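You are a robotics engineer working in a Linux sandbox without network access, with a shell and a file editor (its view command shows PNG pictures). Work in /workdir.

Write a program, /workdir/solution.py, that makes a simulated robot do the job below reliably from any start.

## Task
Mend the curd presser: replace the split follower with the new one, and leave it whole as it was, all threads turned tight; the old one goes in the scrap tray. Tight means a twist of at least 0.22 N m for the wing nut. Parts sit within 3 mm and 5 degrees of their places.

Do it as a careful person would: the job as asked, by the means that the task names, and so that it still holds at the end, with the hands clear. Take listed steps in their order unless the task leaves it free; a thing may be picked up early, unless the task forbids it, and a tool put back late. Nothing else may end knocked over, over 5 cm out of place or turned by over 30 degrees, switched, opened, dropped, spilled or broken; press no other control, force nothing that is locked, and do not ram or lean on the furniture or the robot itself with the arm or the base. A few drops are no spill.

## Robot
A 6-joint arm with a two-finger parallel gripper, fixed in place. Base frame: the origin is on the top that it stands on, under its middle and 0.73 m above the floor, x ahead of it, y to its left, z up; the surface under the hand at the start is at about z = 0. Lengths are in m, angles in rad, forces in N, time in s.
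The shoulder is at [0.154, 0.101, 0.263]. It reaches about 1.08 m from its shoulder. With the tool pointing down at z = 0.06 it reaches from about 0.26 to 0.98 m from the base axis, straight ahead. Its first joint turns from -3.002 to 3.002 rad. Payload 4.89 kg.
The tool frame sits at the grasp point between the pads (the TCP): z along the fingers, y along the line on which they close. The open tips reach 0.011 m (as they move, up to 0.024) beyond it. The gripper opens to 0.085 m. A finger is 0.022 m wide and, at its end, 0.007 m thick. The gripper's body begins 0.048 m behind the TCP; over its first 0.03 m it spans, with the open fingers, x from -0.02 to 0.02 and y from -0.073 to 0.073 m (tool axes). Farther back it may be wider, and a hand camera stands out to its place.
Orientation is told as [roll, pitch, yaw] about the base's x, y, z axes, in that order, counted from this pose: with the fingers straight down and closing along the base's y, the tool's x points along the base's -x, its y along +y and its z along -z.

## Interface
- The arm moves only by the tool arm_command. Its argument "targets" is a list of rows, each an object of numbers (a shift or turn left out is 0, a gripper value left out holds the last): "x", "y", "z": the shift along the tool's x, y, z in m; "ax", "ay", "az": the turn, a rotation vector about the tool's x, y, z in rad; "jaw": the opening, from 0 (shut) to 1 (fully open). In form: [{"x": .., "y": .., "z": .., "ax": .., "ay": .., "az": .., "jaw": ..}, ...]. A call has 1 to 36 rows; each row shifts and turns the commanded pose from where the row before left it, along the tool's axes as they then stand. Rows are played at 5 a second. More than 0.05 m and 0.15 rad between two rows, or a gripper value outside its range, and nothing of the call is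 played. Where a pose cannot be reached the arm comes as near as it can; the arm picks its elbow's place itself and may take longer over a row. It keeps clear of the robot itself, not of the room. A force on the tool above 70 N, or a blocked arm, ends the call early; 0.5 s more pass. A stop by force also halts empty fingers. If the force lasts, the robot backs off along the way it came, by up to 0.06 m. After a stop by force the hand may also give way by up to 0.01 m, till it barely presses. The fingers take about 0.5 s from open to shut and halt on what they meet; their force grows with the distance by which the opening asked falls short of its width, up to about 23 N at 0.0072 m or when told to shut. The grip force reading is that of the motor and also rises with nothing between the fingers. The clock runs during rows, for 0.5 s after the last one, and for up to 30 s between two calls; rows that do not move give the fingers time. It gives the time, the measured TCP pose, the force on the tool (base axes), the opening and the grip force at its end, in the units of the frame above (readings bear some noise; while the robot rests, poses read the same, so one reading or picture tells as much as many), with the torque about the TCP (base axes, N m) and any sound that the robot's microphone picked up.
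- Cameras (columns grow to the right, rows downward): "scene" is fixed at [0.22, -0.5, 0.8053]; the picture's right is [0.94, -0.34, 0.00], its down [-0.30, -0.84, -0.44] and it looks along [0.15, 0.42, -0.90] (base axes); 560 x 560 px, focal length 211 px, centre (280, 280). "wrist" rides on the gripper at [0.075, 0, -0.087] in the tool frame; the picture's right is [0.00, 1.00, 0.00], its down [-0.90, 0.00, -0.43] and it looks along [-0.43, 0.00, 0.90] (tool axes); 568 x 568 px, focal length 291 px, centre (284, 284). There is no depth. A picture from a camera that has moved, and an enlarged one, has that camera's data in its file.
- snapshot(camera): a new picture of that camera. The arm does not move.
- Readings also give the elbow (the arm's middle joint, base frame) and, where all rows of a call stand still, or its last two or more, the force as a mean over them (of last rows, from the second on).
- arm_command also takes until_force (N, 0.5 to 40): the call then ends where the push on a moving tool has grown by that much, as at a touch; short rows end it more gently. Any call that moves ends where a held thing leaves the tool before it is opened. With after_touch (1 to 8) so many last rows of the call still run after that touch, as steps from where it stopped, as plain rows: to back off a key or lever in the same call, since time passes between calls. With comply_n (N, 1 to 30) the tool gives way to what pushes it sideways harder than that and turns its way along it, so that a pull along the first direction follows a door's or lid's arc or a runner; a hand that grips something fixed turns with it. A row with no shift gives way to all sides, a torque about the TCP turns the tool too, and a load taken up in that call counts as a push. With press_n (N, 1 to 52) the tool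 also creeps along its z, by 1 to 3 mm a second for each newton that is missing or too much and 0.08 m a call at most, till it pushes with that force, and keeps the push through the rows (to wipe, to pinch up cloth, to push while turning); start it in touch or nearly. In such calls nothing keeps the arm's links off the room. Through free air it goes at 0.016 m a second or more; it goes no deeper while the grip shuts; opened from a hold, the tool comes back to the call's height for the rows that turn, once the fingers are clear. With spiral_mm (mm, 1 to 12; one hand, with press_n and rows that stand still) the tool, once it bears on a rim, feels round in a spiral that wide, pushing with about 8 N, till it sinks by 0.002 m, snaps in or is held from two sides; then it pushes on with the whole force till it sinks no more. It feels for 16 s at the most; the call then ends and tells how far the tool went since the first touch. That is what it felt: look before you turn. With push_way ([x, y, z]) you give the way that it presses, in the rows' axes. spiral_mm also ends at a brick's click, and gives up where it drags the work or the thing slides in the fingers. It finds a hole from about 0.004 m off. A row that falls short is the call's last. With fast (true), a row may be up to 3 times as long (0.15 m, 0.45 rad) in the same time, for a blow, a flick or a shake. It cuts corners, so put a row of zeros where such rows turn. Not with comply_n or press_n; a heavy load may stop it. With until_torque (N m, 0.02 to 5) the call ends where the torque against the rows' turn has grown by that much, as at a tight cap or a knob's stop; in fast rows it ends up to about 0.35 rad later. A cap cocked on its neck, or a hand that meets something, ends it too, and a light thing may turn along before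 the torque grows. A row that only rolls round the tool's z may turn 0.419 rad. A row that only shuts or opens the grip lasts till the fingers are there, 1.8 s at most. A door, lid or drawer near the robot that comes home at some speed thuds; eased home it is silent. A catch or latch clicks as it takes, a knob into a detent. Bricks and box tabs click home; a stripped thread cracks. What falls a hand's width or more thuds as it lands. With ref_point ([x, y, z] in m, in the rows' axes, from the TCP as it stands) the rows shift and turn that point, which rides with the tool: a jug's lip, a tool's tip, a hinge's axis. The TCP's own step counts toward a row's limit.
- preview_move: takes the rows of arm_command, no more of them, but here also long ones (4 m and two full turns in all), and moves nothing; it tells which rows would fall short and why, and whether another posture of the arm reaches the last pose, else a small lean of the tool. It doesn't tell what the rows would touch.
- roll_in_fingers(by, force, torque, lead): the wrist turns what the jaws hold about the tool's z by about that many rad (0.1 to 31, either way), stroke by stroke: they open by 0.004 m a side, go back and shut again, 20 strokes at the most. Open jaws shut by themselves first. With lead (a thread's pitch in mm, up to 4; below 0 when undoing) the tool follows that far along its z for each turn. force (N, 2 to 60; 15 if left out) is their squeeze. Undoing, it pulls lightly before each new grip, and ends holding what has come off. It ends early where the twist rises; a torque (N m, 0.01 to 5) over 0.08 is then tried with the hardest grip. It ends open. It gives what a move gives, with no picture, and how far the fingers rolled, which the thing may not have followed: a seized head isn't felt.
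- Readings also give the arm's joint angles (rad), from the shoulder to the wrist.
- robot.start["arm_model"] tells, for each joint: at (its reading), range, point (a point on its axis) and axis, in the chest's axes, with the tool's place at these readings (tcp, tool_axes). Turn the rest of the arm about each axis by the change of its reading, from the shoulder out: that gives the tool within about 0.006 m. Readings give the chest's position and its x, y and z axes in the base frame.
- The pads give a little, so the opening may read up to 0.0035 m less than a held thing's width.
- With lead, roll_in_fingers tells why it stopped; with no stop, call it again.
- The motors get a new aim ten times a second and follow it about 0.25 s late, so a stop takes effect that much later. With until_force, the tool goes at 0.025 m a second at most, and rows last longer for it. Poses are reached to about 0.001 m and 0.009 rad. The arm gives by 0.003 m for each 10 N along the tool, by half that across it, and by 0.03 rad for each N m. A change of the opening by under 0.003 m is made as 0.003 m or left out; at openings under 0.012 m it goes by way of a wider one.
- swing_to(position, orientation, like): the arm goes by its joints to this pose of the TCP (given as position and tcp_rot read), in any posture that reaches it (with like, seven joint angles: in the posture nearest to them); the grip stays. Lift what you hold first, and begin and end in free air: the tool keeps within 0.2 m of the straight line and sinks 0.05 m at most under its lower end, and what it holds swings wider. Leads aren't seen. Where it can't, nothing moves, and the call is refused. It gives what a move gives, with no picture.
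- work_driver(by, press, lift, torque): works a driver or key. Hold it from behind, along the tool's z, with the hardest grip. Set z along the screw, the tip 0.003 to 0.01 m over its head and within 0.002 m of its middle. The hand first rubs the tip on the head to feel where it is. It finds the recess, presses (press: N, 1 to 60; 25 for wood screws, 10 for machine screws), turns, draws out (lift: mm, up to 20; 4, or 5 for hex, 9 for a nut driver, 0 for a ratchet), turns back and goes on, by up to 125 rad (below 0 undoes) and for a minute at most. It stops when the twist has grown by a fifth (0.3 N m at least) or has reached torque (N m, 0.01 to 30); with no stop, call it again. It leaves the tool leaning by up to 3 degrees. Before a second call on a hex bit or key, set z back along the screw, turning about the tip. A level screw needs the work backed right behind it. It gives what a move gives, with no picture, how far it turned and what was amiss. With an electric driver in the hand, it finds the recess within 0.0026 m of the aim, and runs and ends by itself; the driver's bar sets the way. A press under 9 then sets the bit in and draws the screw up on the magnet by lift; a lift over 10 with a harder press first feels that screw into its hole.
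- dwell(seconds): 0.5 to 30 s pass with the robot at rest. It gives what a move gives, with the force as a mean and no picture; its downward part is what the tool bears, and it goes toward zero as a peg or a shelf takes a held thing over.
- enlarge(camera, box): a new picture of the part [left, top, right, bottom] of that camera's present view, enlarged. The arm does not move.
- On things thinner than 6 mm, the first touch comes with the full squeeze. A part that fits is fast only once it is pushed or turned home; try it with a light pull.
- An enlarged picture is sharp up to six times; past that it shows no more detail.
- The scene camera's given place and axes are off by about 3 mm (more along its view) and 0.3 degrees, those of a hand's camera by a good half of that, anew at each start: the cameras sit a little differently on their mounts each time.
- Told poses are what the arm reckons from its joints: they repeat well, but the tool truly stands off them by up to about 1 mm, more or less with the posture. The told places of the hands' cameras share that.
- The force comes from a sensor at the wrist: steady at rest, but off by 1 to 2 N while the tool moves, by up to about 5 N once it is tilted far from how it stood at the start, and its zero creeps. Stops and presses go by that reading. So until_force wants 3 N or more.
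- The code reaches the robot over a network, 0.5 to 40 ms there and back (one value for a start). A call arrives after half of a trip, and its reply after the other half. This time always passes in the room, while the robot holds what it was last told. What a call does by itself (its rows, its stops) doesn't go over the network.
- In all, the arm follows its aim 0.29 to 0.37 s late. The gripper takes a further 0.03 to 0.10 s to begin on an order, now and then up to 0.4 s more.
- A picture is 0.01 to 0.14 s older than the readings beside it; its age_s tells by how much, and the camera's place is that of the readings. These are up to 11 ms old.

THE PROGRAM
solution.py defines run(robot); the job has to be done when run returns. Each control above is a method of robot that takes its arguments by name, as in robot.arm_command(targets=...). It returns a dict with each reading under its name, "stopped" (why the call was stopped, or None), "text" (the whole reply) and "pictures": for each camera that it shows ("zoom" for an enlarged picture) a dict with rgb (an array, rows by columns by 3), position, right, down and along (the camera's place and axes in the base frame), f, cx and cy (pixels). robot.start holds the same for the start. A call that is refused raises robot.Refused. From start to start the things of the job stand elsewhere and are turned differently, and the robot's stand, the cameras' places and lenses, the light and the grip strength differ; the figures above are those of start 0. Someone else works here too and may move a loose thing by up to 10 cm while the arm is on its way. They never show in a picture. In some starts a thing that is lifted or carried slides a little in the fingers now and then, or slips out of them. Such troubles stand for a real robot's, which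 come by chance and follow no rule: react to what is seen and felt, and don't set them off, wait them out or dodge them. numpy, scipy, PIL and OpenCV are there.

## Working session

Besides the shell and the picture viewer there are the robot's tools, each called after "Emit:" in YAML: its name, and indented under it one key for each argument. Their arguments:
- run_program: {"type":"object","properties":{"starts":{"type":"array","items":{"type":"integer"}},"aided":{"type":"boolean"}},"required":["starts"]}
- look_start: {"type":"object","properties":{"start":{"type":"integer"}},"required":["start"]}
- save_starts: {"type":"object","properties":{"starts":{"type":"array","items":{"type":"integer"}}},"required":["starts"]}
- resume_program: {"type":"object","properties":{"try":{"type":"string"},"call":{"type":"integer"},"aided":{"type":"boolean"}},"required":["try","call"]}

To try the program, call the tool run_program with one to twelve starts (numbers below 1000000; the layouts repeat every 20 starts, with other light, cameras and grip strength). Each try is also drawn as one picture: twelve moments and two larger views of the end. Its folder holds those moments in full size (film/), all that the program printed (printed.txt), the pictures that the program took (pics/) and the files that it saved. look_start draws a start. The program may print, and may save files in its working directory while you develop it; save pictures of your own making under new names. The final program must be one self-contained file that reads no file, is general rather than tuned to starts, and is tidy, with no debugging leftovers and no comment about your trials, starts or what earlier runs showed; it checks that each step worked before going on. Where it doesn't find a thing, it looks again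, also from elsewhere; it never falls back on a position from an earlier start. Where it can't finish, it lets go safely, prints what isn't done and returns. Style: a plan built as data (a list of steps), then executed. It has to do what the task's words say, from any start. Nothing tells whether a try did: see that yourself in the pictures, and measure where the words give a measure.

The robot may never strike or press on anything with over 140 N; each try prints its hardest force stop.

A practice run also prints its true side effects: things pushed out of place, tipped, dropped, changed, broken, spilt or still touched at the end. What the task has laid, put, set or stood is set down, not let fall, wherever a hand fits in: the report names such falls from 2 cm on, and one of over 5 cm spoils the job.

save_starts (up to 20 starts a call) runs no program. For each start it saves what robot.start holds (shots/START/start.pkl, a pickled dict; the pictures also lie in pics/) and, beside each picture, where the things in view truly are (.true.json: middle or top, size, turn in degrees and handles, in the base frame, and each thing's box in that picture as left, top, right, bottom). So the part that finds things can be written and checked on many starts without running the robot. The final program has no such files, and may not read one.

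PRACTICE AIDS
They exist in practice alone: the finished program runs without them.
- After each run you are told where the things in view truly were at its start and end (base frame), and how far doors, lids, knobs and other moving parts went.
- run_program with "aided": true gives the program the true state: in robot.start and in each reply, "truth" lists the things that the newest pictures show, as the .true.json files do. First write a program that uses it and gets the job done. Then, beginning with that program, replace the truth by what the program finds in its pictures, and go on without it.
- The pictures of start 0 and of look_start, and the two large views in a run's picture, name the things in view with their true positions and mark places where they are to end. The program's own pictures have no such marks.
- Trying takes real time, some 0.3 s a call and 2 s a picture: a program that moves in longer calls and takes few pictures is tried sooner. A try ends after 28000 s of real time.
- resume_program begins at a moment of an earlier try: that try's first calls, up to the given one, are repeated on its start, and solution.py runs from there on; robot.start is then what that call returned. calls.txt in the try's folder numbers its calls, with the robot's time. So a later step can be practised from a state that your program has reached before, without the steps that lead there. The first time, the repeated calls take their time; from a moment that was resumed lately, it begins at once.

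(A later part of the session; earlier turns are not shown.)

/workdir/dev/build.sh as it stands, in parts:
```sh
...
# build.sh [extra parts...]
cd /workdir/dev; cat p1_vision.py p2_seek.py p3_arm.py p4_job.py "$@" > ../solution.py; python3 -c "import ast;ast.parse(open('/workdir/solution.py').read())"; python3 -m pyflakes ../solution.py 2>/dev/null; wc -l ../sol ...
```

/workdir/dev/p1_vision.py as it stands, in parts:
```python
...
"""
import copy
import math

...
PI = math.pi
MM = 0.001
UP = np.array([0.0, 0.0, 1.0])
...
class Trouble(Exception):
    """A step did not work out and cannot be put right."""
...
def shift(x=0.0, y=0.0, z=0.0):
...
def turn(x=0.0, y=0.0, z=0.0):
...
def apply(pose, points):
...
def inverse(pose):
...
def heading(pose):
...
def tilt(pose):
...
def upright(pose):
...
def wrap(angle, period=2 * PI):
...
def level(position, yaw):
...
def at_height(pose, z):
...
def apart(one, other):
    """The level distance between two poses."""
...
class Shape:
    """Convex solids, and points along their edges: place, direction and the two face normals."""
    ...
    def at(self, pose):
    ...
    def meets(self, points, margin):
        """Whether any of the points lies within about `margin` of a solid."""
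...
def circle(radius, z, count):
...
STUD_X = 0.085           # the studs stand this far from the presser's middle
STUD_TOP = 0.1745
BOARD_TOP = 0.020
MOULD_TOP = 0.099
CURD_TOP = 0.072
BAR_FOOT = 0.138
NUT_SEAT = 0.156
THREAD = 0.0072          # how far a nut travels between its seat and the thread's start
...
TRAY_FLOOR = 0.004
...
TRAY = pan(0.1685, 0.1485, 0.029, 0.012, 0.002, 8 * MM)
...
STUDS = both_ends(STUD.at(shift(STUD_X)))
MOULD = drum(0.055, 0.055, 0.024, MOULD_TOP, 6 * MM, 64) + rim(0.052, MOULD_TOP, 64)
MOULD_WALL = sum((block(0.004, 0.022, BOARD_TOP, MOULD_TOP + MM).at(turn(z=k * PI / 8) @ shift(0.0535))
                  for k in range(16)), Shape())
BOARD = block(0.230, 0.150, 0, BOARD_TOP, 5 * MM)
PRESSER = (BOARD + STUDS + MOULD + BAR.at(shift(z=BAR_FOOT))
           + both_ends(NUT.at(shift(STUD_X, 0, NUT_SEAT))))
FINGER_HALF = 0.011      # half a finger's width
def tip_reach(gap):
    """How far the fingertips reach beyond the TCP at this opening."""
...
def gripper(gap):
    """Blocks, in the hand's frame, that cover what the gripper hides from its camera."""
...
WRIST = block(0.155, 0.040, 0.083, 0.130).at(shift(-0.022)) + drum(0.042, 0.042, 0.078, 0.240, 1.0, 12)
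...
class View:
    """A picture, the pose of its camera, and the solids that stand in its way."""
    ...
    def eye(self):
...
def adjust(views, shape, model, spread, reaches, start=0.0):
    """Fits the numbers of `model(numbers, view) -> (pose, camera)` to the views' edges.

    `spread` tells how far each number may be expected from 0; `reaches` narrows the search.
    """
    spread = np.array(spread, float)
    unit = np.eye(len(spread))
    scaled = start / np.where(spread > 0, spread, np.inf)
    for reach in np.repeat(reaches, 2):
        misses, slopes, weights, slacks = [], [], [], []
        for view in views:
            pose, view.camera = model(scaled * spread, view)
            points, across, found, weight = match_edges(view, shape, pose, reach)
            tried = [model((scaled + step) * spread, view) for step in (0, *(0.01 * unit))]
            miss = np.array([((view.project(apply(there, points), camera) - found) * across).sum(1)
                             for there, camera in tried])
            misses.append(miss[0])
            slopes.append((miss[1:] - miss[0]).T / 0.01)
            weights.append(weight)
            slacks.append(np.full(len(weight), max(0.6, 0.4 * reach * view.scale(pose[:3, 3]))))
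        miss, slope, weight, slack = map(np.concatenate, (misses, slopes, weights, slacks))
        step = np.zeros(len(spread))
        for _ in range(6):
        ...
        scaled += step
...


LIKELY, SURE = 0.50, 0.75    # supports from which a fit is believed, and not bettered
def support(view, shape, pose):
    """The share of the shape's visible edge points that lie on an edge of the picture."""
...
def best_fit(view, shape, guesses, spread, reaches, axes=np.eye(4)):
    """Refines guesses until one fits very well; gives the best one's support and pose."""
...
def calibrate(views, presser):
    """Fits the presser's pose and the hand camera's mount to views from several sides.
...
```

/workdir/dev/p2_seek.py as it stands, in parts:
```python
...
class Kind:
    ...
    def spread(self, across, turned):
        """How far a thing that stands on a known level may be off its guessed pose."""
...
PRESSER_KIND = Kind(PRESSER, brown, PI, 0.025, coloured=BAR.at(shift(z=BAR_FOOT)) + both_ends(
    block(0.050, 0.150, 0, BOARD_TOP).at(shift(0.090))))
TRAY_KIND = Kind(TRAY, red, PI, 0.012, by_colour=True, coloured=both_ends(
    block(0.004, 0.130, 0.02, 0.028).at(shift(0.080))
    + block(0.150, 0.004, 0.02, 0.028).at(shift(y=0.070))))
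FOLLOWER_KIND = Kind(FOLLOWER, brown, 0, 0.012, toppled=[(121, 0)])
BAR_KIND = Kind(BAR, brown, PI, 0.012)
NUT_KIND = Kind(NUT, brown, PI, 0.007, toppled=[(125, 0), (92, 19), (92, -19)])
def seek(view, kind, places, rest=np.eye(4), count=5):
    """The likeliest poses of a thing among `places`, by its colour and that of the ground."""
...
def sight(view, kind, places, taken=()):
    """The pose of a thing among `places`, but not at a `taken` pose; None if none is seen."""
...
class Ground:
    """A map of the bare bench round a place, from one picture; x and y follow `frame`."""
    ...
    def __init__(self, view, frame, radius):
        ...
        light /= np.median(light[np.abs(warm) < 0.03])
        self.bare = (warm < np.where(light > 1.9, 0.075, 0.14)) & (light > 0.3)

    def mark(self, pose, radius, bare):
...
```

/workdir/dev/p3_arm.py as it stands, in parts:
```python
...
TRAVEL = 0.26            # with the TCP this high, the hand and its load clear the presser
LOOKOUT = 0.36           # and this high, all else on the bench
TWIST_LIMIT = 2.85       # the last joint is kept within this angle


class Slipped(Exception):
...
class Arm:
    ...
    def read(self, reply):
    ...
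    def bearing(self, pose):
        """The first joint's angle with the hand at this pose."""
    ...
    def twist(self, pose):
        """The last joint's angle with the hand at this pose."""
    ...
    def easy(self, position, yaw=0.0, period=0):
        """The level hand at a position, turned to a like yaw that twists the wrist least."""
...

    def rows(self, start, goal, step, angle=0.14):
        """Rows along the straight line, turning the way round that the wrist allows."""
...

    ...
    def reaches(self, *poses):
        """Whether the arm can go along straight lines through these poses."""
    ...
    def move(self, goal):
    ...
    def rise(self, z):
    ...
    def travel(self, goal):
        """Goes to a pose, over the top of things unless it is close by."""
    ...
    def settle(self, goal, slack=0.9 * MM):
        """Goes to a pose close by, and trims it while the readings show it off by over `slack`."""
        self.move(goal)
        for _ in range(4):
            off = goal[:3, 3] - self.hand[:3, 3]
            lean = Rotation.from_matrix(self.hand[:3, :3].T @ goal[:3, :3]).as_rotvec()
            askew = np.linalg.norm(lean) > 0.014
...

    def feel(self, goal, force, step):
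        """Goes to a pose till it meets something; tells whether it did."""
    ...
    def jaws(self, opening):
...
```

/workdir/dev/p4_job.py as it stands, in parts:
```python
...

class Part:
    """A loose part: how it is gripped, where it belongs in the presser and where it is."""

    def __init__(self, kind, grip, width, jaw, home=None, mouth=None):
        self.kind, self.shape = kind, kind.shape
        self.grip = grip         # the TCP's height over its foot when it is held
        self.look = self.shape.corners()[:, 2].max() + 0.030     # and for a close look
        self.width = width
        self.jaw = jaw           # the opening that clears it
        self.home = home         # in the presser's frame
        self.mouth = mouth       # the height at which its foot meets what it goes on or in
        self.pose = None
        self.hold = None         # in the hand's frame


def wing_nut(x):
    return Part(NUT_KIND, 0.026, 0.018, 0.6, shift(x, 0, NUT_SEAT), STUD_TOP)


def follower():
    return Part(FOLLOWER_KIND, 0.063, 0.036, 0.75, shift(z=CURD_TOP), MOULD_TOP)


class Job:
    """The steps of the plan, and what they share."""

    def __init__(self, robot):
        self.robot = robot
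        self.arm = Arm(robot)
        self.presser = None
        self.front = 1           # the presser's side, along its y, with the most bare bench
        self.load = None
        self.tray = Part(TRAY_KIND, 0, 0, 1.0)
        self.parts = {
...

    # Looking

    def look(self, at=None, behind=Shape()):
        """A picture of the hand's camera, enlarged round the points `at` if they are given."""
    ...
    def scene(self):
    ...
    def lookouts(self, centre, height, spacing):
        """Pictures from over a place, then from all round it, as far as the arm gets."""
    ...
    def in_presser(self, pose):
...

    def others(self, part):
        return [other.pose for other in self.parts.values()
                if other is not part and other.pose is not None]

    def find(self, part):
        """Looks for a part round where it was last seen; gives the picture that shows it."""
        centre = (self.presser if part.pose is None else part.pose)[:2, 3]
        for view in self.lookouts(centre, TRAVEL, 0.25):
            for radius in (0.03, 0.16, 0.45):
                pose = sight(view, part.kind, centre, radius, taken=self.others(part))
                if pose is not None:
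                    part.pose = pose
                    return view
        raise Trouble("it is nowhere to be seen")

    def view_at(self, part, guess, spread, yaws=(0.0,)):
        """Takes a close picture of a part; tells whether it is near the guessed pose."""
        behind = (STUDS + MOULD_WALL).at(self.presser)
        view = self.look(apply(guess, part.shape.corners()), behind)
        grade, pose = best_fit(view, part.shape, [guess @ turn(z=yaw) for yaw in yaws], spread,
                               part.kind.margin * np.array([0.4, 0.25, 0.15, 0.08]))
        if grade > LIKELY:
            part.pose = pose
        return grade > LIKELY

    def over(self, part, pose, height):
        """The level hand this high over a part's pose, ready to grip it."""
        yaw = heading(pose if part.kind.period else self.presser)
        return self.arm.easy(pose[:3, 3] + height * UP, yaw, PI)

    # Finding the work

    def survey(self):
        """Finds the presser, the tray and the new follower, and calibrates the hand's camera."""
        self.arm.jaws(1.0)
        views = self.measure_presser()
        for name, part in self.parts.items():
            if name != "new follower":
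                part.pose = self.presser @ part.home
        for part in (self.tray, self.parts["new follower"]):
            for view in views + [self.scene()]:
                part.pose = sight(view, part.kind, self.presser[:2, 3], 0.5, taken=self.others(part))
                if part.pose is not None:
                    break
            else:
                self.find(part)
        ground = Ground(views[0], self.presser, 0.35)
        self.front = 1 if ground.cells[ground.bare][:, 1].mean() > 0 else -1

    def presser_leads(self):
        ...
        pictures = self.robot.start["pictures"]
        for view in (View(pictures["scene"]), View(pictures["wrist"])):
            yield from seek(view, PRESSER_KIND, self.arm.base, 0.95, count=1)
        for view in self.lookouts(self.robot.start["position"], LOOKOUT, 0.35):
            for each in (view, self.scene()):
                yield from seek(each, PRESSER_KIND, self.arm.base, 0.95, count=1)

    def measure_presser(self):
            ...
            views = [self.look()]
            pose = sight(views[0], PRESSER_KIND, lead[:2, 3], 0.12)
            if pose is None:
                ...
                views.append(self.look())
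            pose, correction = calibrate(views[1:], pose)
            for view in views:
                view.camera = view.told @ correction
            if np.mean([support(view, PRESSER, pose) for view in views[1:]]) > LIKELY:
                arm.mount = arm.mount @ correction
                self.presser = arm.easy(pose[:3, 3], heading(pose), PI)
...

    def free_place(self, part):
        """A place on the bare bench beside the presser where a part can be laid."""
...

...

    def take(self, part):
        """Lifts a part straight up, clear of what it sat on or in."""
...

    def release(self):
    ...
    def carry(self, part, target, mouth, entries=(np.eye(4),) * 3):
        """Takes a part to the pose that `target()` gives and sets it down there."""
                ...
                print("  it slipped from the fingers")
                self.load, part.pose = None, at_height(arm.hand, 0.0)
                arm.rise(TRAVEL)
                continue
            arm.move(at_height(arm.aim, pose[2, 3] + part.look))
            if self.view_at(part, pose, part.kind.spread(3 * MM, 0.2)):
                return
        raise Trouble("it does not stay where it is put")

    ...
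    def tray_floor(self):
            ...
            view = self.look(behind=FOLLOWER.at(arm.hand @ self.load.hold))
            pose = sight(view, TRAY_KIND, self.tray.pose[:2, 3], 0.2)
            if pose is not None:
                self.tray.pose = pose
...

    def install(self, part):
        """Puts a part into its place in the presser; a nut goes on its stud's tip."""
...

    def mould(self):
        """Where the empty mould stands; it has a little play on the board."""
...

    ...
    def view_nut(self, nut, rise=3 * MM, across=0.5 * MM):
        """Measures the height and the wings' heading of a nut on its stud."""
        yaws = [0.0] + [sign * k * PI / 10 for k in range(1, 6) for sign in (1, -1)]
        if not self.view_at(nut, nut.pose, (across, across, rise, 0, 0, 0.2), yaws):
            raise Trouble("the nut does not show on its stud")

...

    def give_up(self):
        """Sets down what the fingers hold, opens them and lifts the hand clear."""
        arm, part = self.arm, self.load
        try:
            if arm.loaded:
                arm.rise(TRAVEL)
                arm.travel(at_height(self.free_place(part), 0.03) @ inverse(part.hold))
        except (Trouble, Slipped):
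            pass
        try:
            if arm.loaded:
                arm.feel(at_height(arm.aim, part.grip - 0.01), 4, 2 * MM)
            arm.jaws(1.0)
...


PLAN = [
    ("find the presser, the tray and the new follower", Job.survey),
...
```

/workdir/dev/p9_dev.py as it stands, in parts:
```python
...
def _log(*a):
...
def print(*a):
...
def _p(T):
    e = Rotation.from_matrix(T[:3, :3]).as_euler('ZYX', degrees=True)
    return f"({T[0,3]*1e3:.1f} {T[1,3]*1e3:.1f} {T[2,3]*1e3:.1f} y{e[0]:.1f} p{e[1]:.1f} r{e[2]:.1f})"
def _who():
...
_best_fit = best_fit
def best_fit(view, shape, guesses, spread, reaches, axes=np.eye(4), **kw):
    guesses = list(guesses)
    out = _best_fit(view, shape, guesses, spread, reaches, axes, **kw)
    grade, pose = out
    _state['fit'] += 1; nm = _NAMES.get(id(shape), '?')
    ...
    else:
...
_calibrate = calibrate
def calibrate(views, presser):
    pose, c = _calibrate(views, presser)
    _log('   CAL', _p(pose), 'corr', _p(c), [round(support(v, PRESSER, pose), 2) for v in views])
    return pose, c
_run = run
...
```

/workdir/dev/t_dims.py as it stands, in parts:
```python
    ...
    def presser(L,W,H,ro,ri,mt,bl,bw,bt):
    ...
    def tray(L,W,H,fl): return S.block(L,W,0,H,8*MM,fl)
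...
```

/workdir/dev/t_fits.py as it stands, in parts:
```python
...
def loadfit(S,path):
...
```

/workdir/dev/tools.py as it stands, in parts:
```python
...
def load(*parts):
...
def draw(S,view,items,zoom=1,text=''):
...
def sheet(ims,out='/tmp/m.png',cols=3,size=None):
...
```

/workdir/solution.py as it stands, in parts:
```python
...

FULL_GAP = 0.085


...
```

View /tmp/m.png

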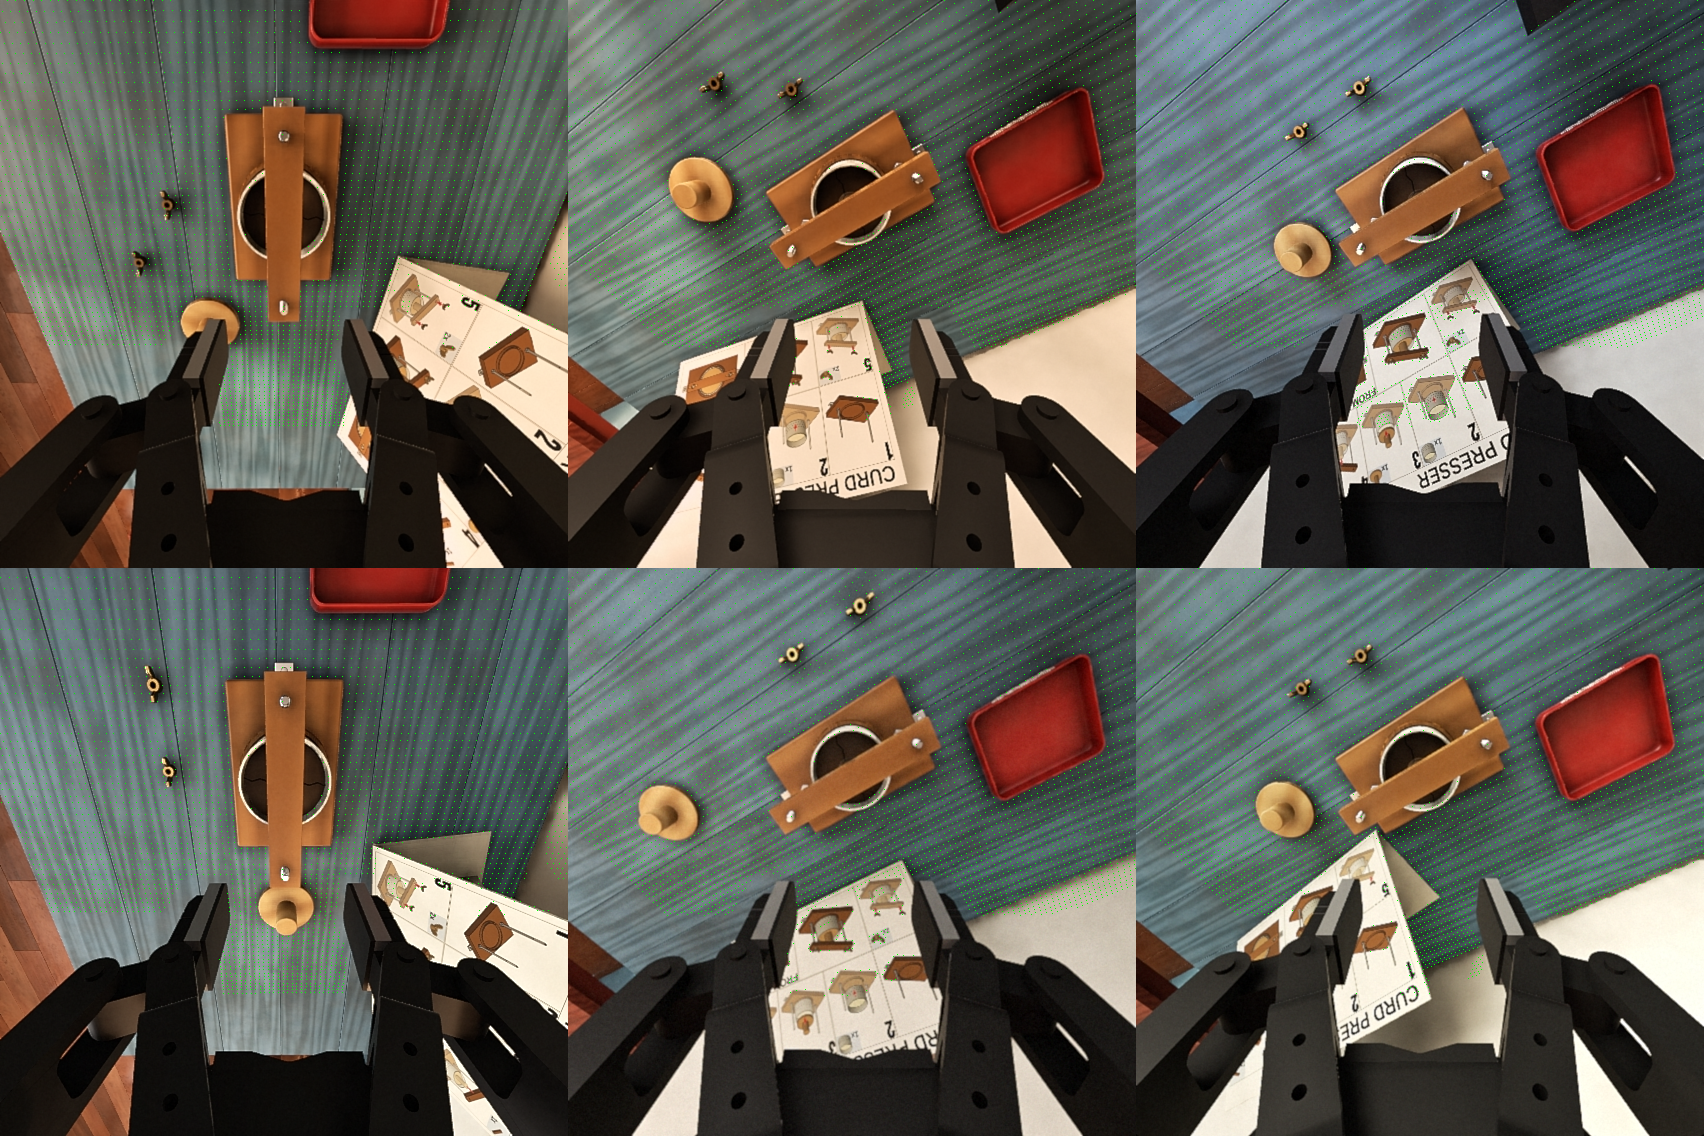

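```bash
cd /workdir/dev; sed -i 's/np.where(light > 1.9, 0.075, 0.14)/np.where(light > 1.7, 0.07, 0.12)/' p2_seek.py; python3 - <<'EOF'
p=open('p3_arm.py').read()
p=p.replace('''TWIST_LIMIT = 2.85       # the last joint is kept within this angle
''','''TWIST_LIMIT = 2.85       # the last joint is kept within this angle
LEANS = (-0.79, 1.05)    # how far the hand can lean about its y with its fingertips on the bench
''')
p=p.replace('''    def rows(self, start''','''    def elbows(self, hand):
        """Points along the links that carry the hand at this pose."""
        end = hand @ shift(z=0.242)
        across = turn(z=self.bearing(end))[:3, 1]
        link = np.cross(across, hand[:3, 2])
        bend = end[:3, 3] - 0.1 * link / np.linalg.norm(link)
        return np.concatenate([np.linspace(end[:3, 3], bend, 3),
                               np.linspace(bend, bend - 0.13 * across, 4)])

    def clears(self, hand, opening, points):
        """Whether the hand at this pose, and its links, keep off the bench and the points."""
        elbows = self.elbows(hand)
        if elbows[:, 2].min() < 0.08 or (np.linalg.norm(points[:, None] - elbows, axis=2) < 0.07).any():
            return False
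        return not (gripper(opening * FULL_GAP) + WRIST).meets(apply(inverse(hand), points), 2 * MM)

    def rows(self, start''')
p=p.replace('''LEANS = (''','''FULL_GAP = 0.085
LEANS = (''')
open('p3_arm.py','w').write(p)

p=open('p4_job.py').read()
a=p.index("class Part:"); b=p.index("class Job:")
p=p[:a]+'''class Part:
    """A loose part: how it is gripped, where it belongs in the presser and where it is."""

    def __init__(self, kind, grip, pinch, width, jaw, home=None, mouth=None):
        self.kind, self.shape = kind, kind.shape
        self.grip = grip         # the TCP's height over its foot when it is held
        self.look = self.shape.corners()[:, 2].max() + 0.030     # and for a close look
        self.pinch = pinch       # the height on its axis at which leaning fingers take it
        self.width = width
        self.jaw = jaw           # the opening that clears it
        self.home = home         # in the presser's frame
        self.mouth = mouth       # the height at which its foot meets what it goes on or in
        self.pose = None
        self.hold = None         # in the hand's frame

    def corners(self):
        return apply(self.pose, self.shape.corners())


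def wing_nut(x):
    return Part(NUT_KIND, 0.026, 0.013, 0.018, 0.6, shift(x, 0, NUT_SEAT), STUD_TOP)


def cross_bar():
    return Part(BAR_KIND, 0.025, 0.012, 0.036, 0.75, shift(z=BAR_FOOT), STUD_TOP)


def follower():
    return Part(FOLLOWER_KIND, 0.056, 0.045, 0.036, 0.75, shift(z=CURD_TOP), MOULD_TOP)


'''+p[b:]
a=p.index("        self.tray = Part("); b=p.index("    # Looking")
p=p[:a]+'''        self.tray = Part(TRAY_KIND, 0, 0, 0, 1.0)
        self.parts = {"near nut": wing_nut(-STUD_X), "far nut": wing_nut(STUD_X),
                      "cross bar": cross_bar(), "split follower": follower(),
                      "new follower": follower()}

'''+p[b:]
a=p.index("    def others(self, part):"); b=p.index("    def over(self, part")
p=p[:a]+'''    def others(self, part):
        return [other for other in self.parts.values() if other is not part and other.pose is not None]

    def obstacles(self, part, floor):
        """Points on all that is known to stand over the height `floor`, but for one part."""
        things = [((BOARD + STUDS + MOULD), self.presser)] + [
            (other.shape, other.pose) for other in self.others(part) + [self.tray]]
        points = np.concatenate([apply(pose, shape.edges[:, 0]) for shape, pose in things])
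        return points[points[:, 2] > floor + 3 * MM]

    def search(self, view, part, centre, radius, dismissed=()):
        """A part's pose near `centre`: on the bench, on the presser's board or in the tray."""
        places = part.kind.places(centre, radius)
        for shape, pose, top in ((BOARD, self.presser, BOARD_TOP), (TRAY, self.tray.pose, TRAY_FLOOR)):
            if pose is not None and part is not self.tray:
                inside = np.abs(apply(inverse(pose), places)) < shape.corners().max(axis=0)
                places[inside[:, 0] & inside[:, 1], 2] = top
        taken = [other.pose for other in self.others(part)] + list(dismissed)
        return sight(view, part.kind, places, taken)

    def find(self, part, dismissed=()):
        """Looks for a part round where it was last seen; gives the picture that shows it."""
        centre = (self.presser if part.pose is None else part.pose)[:2, 3]
        for view in self.lookouts(centre, TRAVEL, 0.25):
            for radius in (0.03, 0.16, 0.45):
                pose = self.search(view, part, centre, radius, dismissed)
                if pose is not None:
                    part.pose = pose
                    return view
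        raise Trouble("it is nowhere to be seen")

    def view_at(self, part, guess, spread):
        """Takes a close picture of a part; tells whether it is near the guessed pose."""
        behind = (STUDS + MOULD_WALL).at(self.presser)
        view = self.look(apply(guess, part.shape.corners()), behind)
        turns = range(10) if part.kind is NUT_KIND and upright(guess) else [0]
        guesses = [guess @ turn(z=wrap(k * PI / 10, PI)) for k in turns]
        grade, pose = best_fit(view, part.shape, guesses, spread,
                               part.kind.margin * np.array([0.4, 0.25, 0.15, 0.08]))
        if grade < SURE and not self.in_presser(guess):
            other = self.search(view, part, guess[:2, 3], 2 * part.kind.margin)
            if other is not None and support(view, part.shape, other) > grade:
                grade, pose = support(view, part.shape, other), other
        if grade > LIKELY:
            part.pose = pose
        return grade > LIKELY

'''+p[b:]
p=p.replace('''                part.pose = sight(view, part.kind, self.presser[:2, 3], 0.5, taken=self.others(part))
                if part.pose is not None:
                    break
            else:
                self.find(part)
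''','''                part.pose = self.search(view, part, self.presser[:2, 3], 0.5)
                if part.pose is not None:
                    break
            else:
                self.find(part)
''')
p=p.replace('''            for view in views + [self.scene()]:
''','''            for view in views:
''')
p=p.replace('''        for view in (View(pictures["scene"]), View(pictures["wrist"])):
            yield from seek(view, PRESSER_KIND, self.arm.base, 0.95, count=1)
''','''        places = PRESSER_KIND.places(self.arm.base, 0.95)
        for view in (View(pictures["scene"]), View(pictures["wrist"])):
            yield from seek(view, PRESSER_KIND, places, count=1)
''').replace("seek(each, PRESSER_KIND, self.arm.base, 0.95, count=1)","seek(each, PRESSER_KIND, places, count=1)")
p=p.replace("sight(views[0], PRESSER_KIND, lead[:2, 3], 0.12)","sight(views[0], PRESSER_KIND, PRESSER_KIND.places(lead[:2, 3], 0.12))")
p=p.replace('''            pose, correction = calibrate(views[1:], pose)
            for view in views:
                view.camera = view.told @ correction
            if np.mean([support(view, PRESSER, pose) for view in views[1:]]) > LIKELY:
''','''            grade, pose, correction = calibrate(views[1:], pose)
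            if grade > LIKELY:
                for view in views:
                    view.camera = view.told @ correction
''')
a=p.index("    def free_place(self, part):"); b=p.index("    def take(self, part):")
p=p[:a]+'''    def free_place(self, part, lean=0.0):
        """A place on the bare bench beside the presser where a part can be laid."""
        arm = self.arm
        obstacles = self.obstacles(part, 0.0)
        half = part.shape.corners()[:, 0].max() - 0.02
        line = np.linspace([-half, 0, 0], [half, 0, 0], 9)
        for side, yaw, least in ((1, -1, 0.055), (1, -2, 0.04), (-1, 1, 0.055)):
            arm.travel(self.presser @ level((0, 0, LOOKOUT + 0.06), yaw * self.front * PI / 3))
            held = part.shape.at(arm.hand @ part.hold) if arm.loaded else Shape()
            ground = Ground(self.look(behind=held), self.presser, 0.55)
            for other in self.others(part):
                ground.mark(other.pose, 0.025, False)
            spots = ground.cells[::2, ::2].reshape(-1, 3)
            spots = spots[(side * self.front * spots[:, 1] > 0.16) & (np.abs(spots).max(axis=1) < 0.42)]
            room = ground.room(spots[:, None] + line).min(axis=1)
            cost = np.linalg.norm(spots * [0.7, 1, 0], axis=1) - 4 * np.minimum(room, 0.075)
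            spots = spots[[index for index in np.argsort(cost) if room[index] > least]]
            while len(spots):
                place = self.presser @ shift(*spots[0])
                hands = [self.over(part, place, z) @ turn(y=lean) for z in (TRAVEL, part.grip)]
                if (0.33 < arm.radius(place) < 0.85 and arm.clears(hands[1], part.jaw, obstacles)
                        and arm.reaches(*hands)):
                    return place
                spots = spots[np.linalg.norm(spots - spots[0], axis=1) > 0.035]
        raise Trouble("there is no free place on the bench")

    # Taking and putting

    def approach(self, part):
        """Brings the open hand close over a part that it has just seen there."""
        arm = self.arm
        arm.jaws(part.jaw)
        missed = []
        for _ in range(6):
            if self.in_presser(part.pose):
                hand = self.over(part, part.pose, part.look)
            else:
                hand = self.roomy_grip(part, self.find(part, missed[1:]))
                while hand[2, 3] < TRAVEL and not self.has_room(part, hand):
                    hand = shift(z=0.02) @ hand
            arm.travel(hand)
            if self.view_at(part, part.pose, part.kind.spread(3 * MM, 0.1)):
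                return
            missed.append(part.pose)
            part.pose = at_height(part.pose, 0.0)
        raise Trouble("it does not show where it should be")

    def has_room(self, part, hand):
        """Whether the open hand can come straight down to this pose at a loose part."""
        obstacles = self.obstacles(part, part.corners()[:, 2].min())
        return all(self.arm.clears(at_height(hand, z), part.jaw, obstacles)
                   for z in np.arange(hand[2, 3], 0.2, 0.02))

    def roomy_grip(self, part, view):
        """The hand over a loose part, turned to where camera and knuckles have room."""
        arm = self.arm
        ground = Ground(view, level(part.pose[:3, 3] * [1, 1, 0], 0), 0.25)
        for point in np.linspace(-1, 1, 11) * max(0, part.shape.corners()[:, 0].max() - 0.05):
            ground.mark(part.pose @ shift(point), 0.075, True)
        over = (*part.corners().mean(axis=0)[:2], part.corners()[:, 2].max() + 0.030)
        period = part.kind.period if upright(part.pose) else 0
        hand = arm.easy(over, heading(part.pose), period)
        hands = [hand @ turn(z=yaw) for yaw in np.arange(0, 2 * PI, period or PI / 8)]

        def merit(choice):
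            bulk = apply(turn(z=heading(choice)), [(-0.08, 0, 0), (0, 0.05, 0), (0, -0.05, 0)])
            return (self.has_room(part, shift(z=part.grip - part.look) @ choice)
                    + min(ground.room(bulk).min(), 0.05) - 0.005 * abs(arm.twist(choice)))

        return max((each for each in hands if abs(arm.twist(each)) < TWIST_LIMIT), key=merit)

    def grasp(self, part):
        """Closes the fingers on a part, wherever it is by now."""
        arm = self.arm
        for _ in range(6):
            self.approach(part)
            askew = wrap(heading(part.pose) - heading(arm.aim), PI) if part.kind.period else 0
            hand = level(part.pose[:3, 3] + part.grip * UP, heading(arm.aim) + askew)
            if not self.in_presser(part.pose) and not (upright(part.pose) and self.has_room(part, hand)):
                self.rescue(part)
                continue
            arm.settle(shift(z=part.look - part.grip) @ hand)
            if not arm.feel(hand, 6, 4 * MM):
                arm.settle(hand)
                arm.jaws(0.0)
                if abs(arm.gap - part.width) < 4 * MM:
                    part.hold = shift(z=-part.grip)
                    self.load, arm.loaded = part, True
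                    return
                arm.jaws(part.jaw)
            arm.rise(part.pose[2, 3] + part.look)
        raise Trouble("the fingers do not get hold of it")

    def leaning_grips(self, part):
        """Hands that can take a toppled or hemmed-in part, those that right it best first."""
        pinch = apply(part.pose, part.pinch * UP)
        floor = part.corners()[:, 2].min()
        if upright(part.pose):
            yaws = heading(part.pose) + np.arange(0, 2 * PI, PI if part.kind is BAR_KIND else PI / 2)
        else:
            yaws = math.atan2(part.pose[1, 2], part.pose[0, 2]) + np.array([0, PI])
        hands = []
        for yaw in yaws:
            for lean in np.linspace(LEANS[0], -LEANS[0], 7):
                corner = FINGER_HALF * lean / -LEANS[0]
                low = floor + 1.2 * MM + (FINGER_HALF - abs(corner)) * abs(math.sin(lean))
                tips = level((*pinch[:2], max(low, pinch[2] - 0.015)), yaw) @ turn(y=lean)
                width = min(np.ptp(part.corners() @ tips[:3, 1]), 0.042)
                hands.append(tips @ shift(-corner, 0, tip_reach(width)))

        def demerit(hand):
            lean = righting(inverse(hand) @ part.pose)
            return abs(lean - np.clip(lean, *LEANS)) + 0.1 * tilt(hand) + 0.02 * abs(self.arm.twist(hand))

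        return sorted((hand for hand in hands if abs(self.arm.twist(hand)) < TWIST_LIMIT), key=demerit)

    def rescue(self, part):
        """Takes a toppled or hemmed-in part with a leaning hand and stands it on the free bench."""
        arm = self.arm
        back = shift(z=0.045)
        arm.rise(TRAVEL)
        obstacles = self.obstacles(part, part.corners()[:, 2].min())
        for hand in self.leaning_grips(part):
            if (arm.clears(hand, part.jaw, obstacles) and self.has_room(part, hand @ back)
                    and arm.reaches(at_height(hand @ back, TRAVEL), hand @ back, hand)):
                break
        else:
            raise Trouble("it lies where the fingers cannot get at it")
        arm.move(at_height(hand @ back, TRAVEL))
        arm.settle(hand @ back)
        arm.feel(hand, 5, 3 * MM)
        arm.jaws(0.0)
        if arm.gap > 0.01:
            part.hold = inverse(hand) @ part.pose
            self.load, arm.loaded = part, True
            arm.move(arm.aim @ back)
            self.set_down(part, float(np.clip(righting(part.hold), *LEANS)))
        else:
            arm.jaws(part.jaw)
        arm.move(arm.aim @ back)
        arm.rise(TRAVEL)

    def set_down(self, part, lean):
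        """Lowers the held part on to a free place till it touches, and lets go of it."""
        arm = self.arm
        hand = self.over(part, self.free_place(part, lean), 0) @ turn(y=lean)
        lowest = min(apply(hand @ part.hold, part.shape.corners())[:, 2].min(), -0.027)
        arm.travel(at_height(hand, 0.02 - lowest))
        if not arm.feel(at_height(hand, 0.01), 4, 1.5 * MM):
            raise Trouble("the bench is not felt under it")
        self.release()

'''+p[b:]
p=p.replace('''class Job:
''','''def righting(hold):
    """The hand's lean about its y at which a part with this hold is most upright."""
    return -math.atan2(hold[0, 2], hold[2, 2])


class Job:
''')
p=p.replace('''        for _ in range(4):
            try:
                self.take(part)''','''        for _ in range(8):
            try:
                self.take(part)''')
p=p.replace('''                self.load, part.pose = None, at_height(arm.hand, 0.0)
                arm.rise(TRAVEL)
''','''                seat = self.seat(part)
                part.pose = seat if apart(arm.hand, seat) < 0.02 else level(arm.hand[:3, 3] * [1, 1, 0], 0)
                self.load = None
                arm.rise(TRAVEL)
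''')
p=p.replace('''            if self.view_at(part, pose, part.kind.spread(3 * MM, 0.2)):
                return
''','''            if self.view_at(part, pose, part.kind.spread(3 * MM, 0.2)) and upright(part.pose):
                return
''')
p=p.replace("            pose = sight(view, TRAY_KIND, self.tray.pose[:2, 3], 0.2)\n","            pose = self.search(view, self.tray, self.tray.pose[:2, 3], 0.2)\n")
a=p.index("    def install(self, part):"); b=p.index("    def mould(self):")
p=p[:a]+'''    def seat(self, part):
        """Where a part comes to rest in the presser; a nut does so on its stud's tip."""
        return self.presser @ shift(z=THREAD if part.kind is NUT_KIND else 0) @ part.home

    def install(self, part):
        first = np.eye(4)
        if part.kind is FOLLOWER_KIND:
            first = shift(*(self.mould() - self.presser)[:3, 3])
        entries = [first, first] + [shift(*way) @ first for way in circle(1.2 * MM, 0, 6)]
        self.carry(part, lambda: self.seat(part), part.mouth, entries)

'''+p[b:]
p=p.replace('''        yaws = [0.0] + [sign * k * PI / 10 for k in range(1, 6) for sign in (1, -1)]
        if not self.view_at(nut, nut.pose, (across, across, rise, 0, 0, 0.2), yaws):''','''        if not self.view_at(nut, nut.pose, (across, across, rise, 0, 0, 0.2)):''')
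a=p.index("    def give_up(self):"); b=p.index("PLAN = [")
p=p[:a]+'''    def give_up(self):
        """Sets down what the fingers hold, opens them and lifts the hand clear."""
        arm = self.arm
        steps = [lambda: arm.loaded and self.set_down(self.load, 0.0),
                 lambda: arm.loaded and arm.feel(at_height(arm.aim, 0.01), 4, 2 * MM),
                 lambda: arm.jaws(0.75), lambda: arm.rise(LOOKOUT)]
        for step in steps:
            with contextlib.suppress(Trouble, Slipped, self.robot.Refused):
                step()


'''+p[b:]
open('p4_job.py','w').write(p)
p=open('p1_vision.py').read()
p=p.replace("import copy\n","import contextlib\nimport copy\n")
open('p1_vision.py','w').write(p)
p=open('p9_dev.py').read()
p=p.replace('''    pose, c = _calibrate(views, presser)
    _log('   CAL', _p(pose), 'corr', _p(c), [round(support(v, PRESSER, pose), 2) for v in views])
    return pose, c''','''    g, pose, c = _calibrate(views, presser)
    _log('   CAL', _p(pose), 'corr', _p(c), round(g, 2))
    return g, pose, c''')
p=p.replace('''    guesses = list(guesses)
    out = _best_fit(view, shape, guesses, spread, reaches, axes, **kw)
''','''    source, guesses = guesses, []
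    def _tap():
        for g in source:
            guesses.append(g); yield g
    out = _best_fit(view, shape, _tap(), spread, reaches, axes, **kw)
''')
p=p.replace('''return f"({T[0,3]*1e3:.1f} {T[1,3]*1e3:.1f} {T[2,3]*1e3:.1f} y{e[0]:.1f} p{e[1]:.1f} r{e[2]:.1f})"''','''return f"({T[0,3]*1e3:.1f} {T[1,3]*1e3:.1f} {T[2,3]*1e3:.1f} y{e[0]:.1f} p{e[1]:.1f} r{e[2]:.1f})"''')
open('p9_dev.py','w').write(p)
EOF
./build.sh p9_dev.py
cat > t_lying.py <<'EOF'
from t_fits import *
S=load('p1_vision','p2_seek')
bf=S.best_fit
def spy(*a,**k):
    r=bf(*a,**k); spy.g=r[0]; return r
S.best_fit=spy
ims=[]
for run,n,c,rad in [('014_start5',44,(.129,-.52),.03),('014_start5',44,(.129,-.52),.45),('014_start5',45,(.157,-.531),.014),('014_start5',52,(.157,-.531),.16),('014_start5',53,(.153,-.531),.014),('014_start5',36,(.128,-.41),.03),('014_start6',43,(.57,.03),.16)]:
    v,d=loadfit(S,f"/workdir/runs/{run}/fits/{n:03d}.pkl")
    t=time.time(); p=S.sight(v,S.NUT_KIND,S.NUT_KIND.places(c,rad))
    print(n,round(spy.g,2),None if p is None else (p[:3,3]*1e3,Rotation.from_matrix(p[:3,:3]).as_euler('ZYX',degrees=True)),round(time.time()-t,1))
    if n in (45,53): ims.append(draw(S,v,[(S.NUT,p)] if p is not None else []))
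sheet(ims,cols=2,size=500)
EOF
python3 t_lying.py
```

```text
1474 ../solution.py
44 0.93 (array([ 147.63, -526.75,   13.6 ]), array([ 51.27,   0.  , 125.  ])) 0.1
44 0.93 (array([ 147.63, -526.75,   13.6 ]), array([ 51.27,   0.  , 125.  ])) 2.0
45 0.91 (array([ 148.31, -527.17,   13.6 ]), array([ 51.19,   0.  , 125.  ])) 0.3
52 0.88 (array([ 147.64, -527.39,   13.6 ]), array([ 52.72,   0.  , 125.  ])) 0.9
53 0.93 (array([ 148.14, -527.08,   13.6 ]), array([ 50.67,   0.  , 125.  ])) 0.3
36 0.75 (array([ 127.79, -412.01,    0.  ]), array([45.17,  0.  ,  0.  ])) 0.3
43 0.74 (array([552.34, -25.22,   0.  ]), array([174.16,   0.  ,   0.  ])) 1.5
```

View /tmp/m.png

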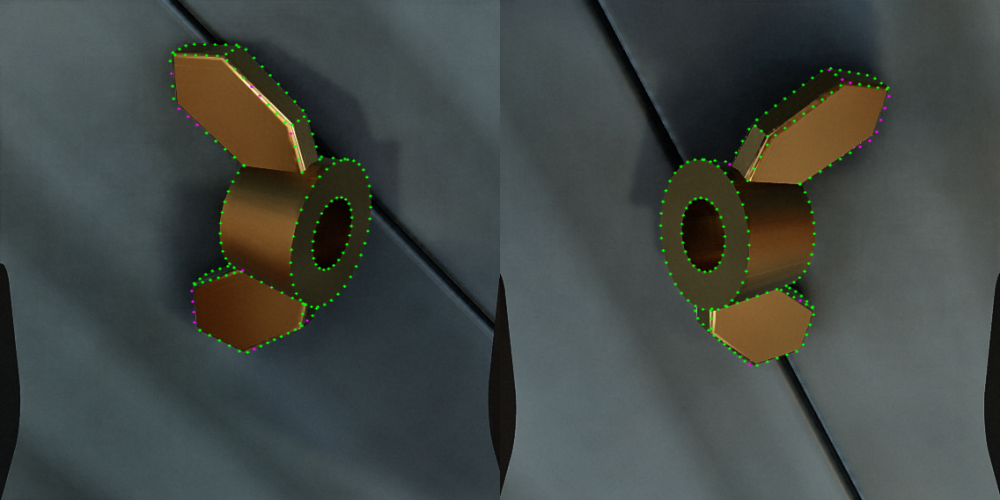

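```bash
cd /workdir && ls dev runs | head -100 && wc -l dev/p*.py && cat dev/build.sh
```

```text
dev:
base.py
build.sh
mont.py
p1_vision.py
p2_seek.py
p3_arm.py
p4_job.py
p9_dev.py
stats.py
t_bench.py
t_cal.py
t_cal2.py
t_cal3.py
t_cal4.py
t_col.py
t_dims.py
t_fits.py
t_ground.py
t_leaf.py
t_lying.py
t_off.py
t_seek.py
t_seek2.py
t_show.py
t_tray.py
tools.py
x_thread.py
x_thread2.py

runs:
002_start1
003_start5
004_start5
005_start5
006_start5
007_start5
008_start5
009_start0
009_start13
009_start17
009_start2
009_start5
009_start6
010_start15
010_start17
010_start9
011_start2
011_start5
012_start2
012_start5
013_start0
013_start13
013_start2
013_start5
014_start1
014_start17
014_start3
014_start5
014_start6
014_start9
  423 dev/p1_vision.py
  145 dev/p2_seek.py
  183 dev/p3_arm.py
  648 dev/p4_job.py
   75 dev/p9_dev.py
 1474 total
#!/bin/bash
# build.sh [extra parts...]
cd /workdir/dev; cat p1_vision.py p2_seek.py p3_arm.py p4_job.py "$@" > ../solution.py; python3 -c "import ast;ast.parse(open('/workdir/solution.py').read())"; python3 -m pyflakes ../solution.py 2>/dev/null; wc -l ../solution.py
```

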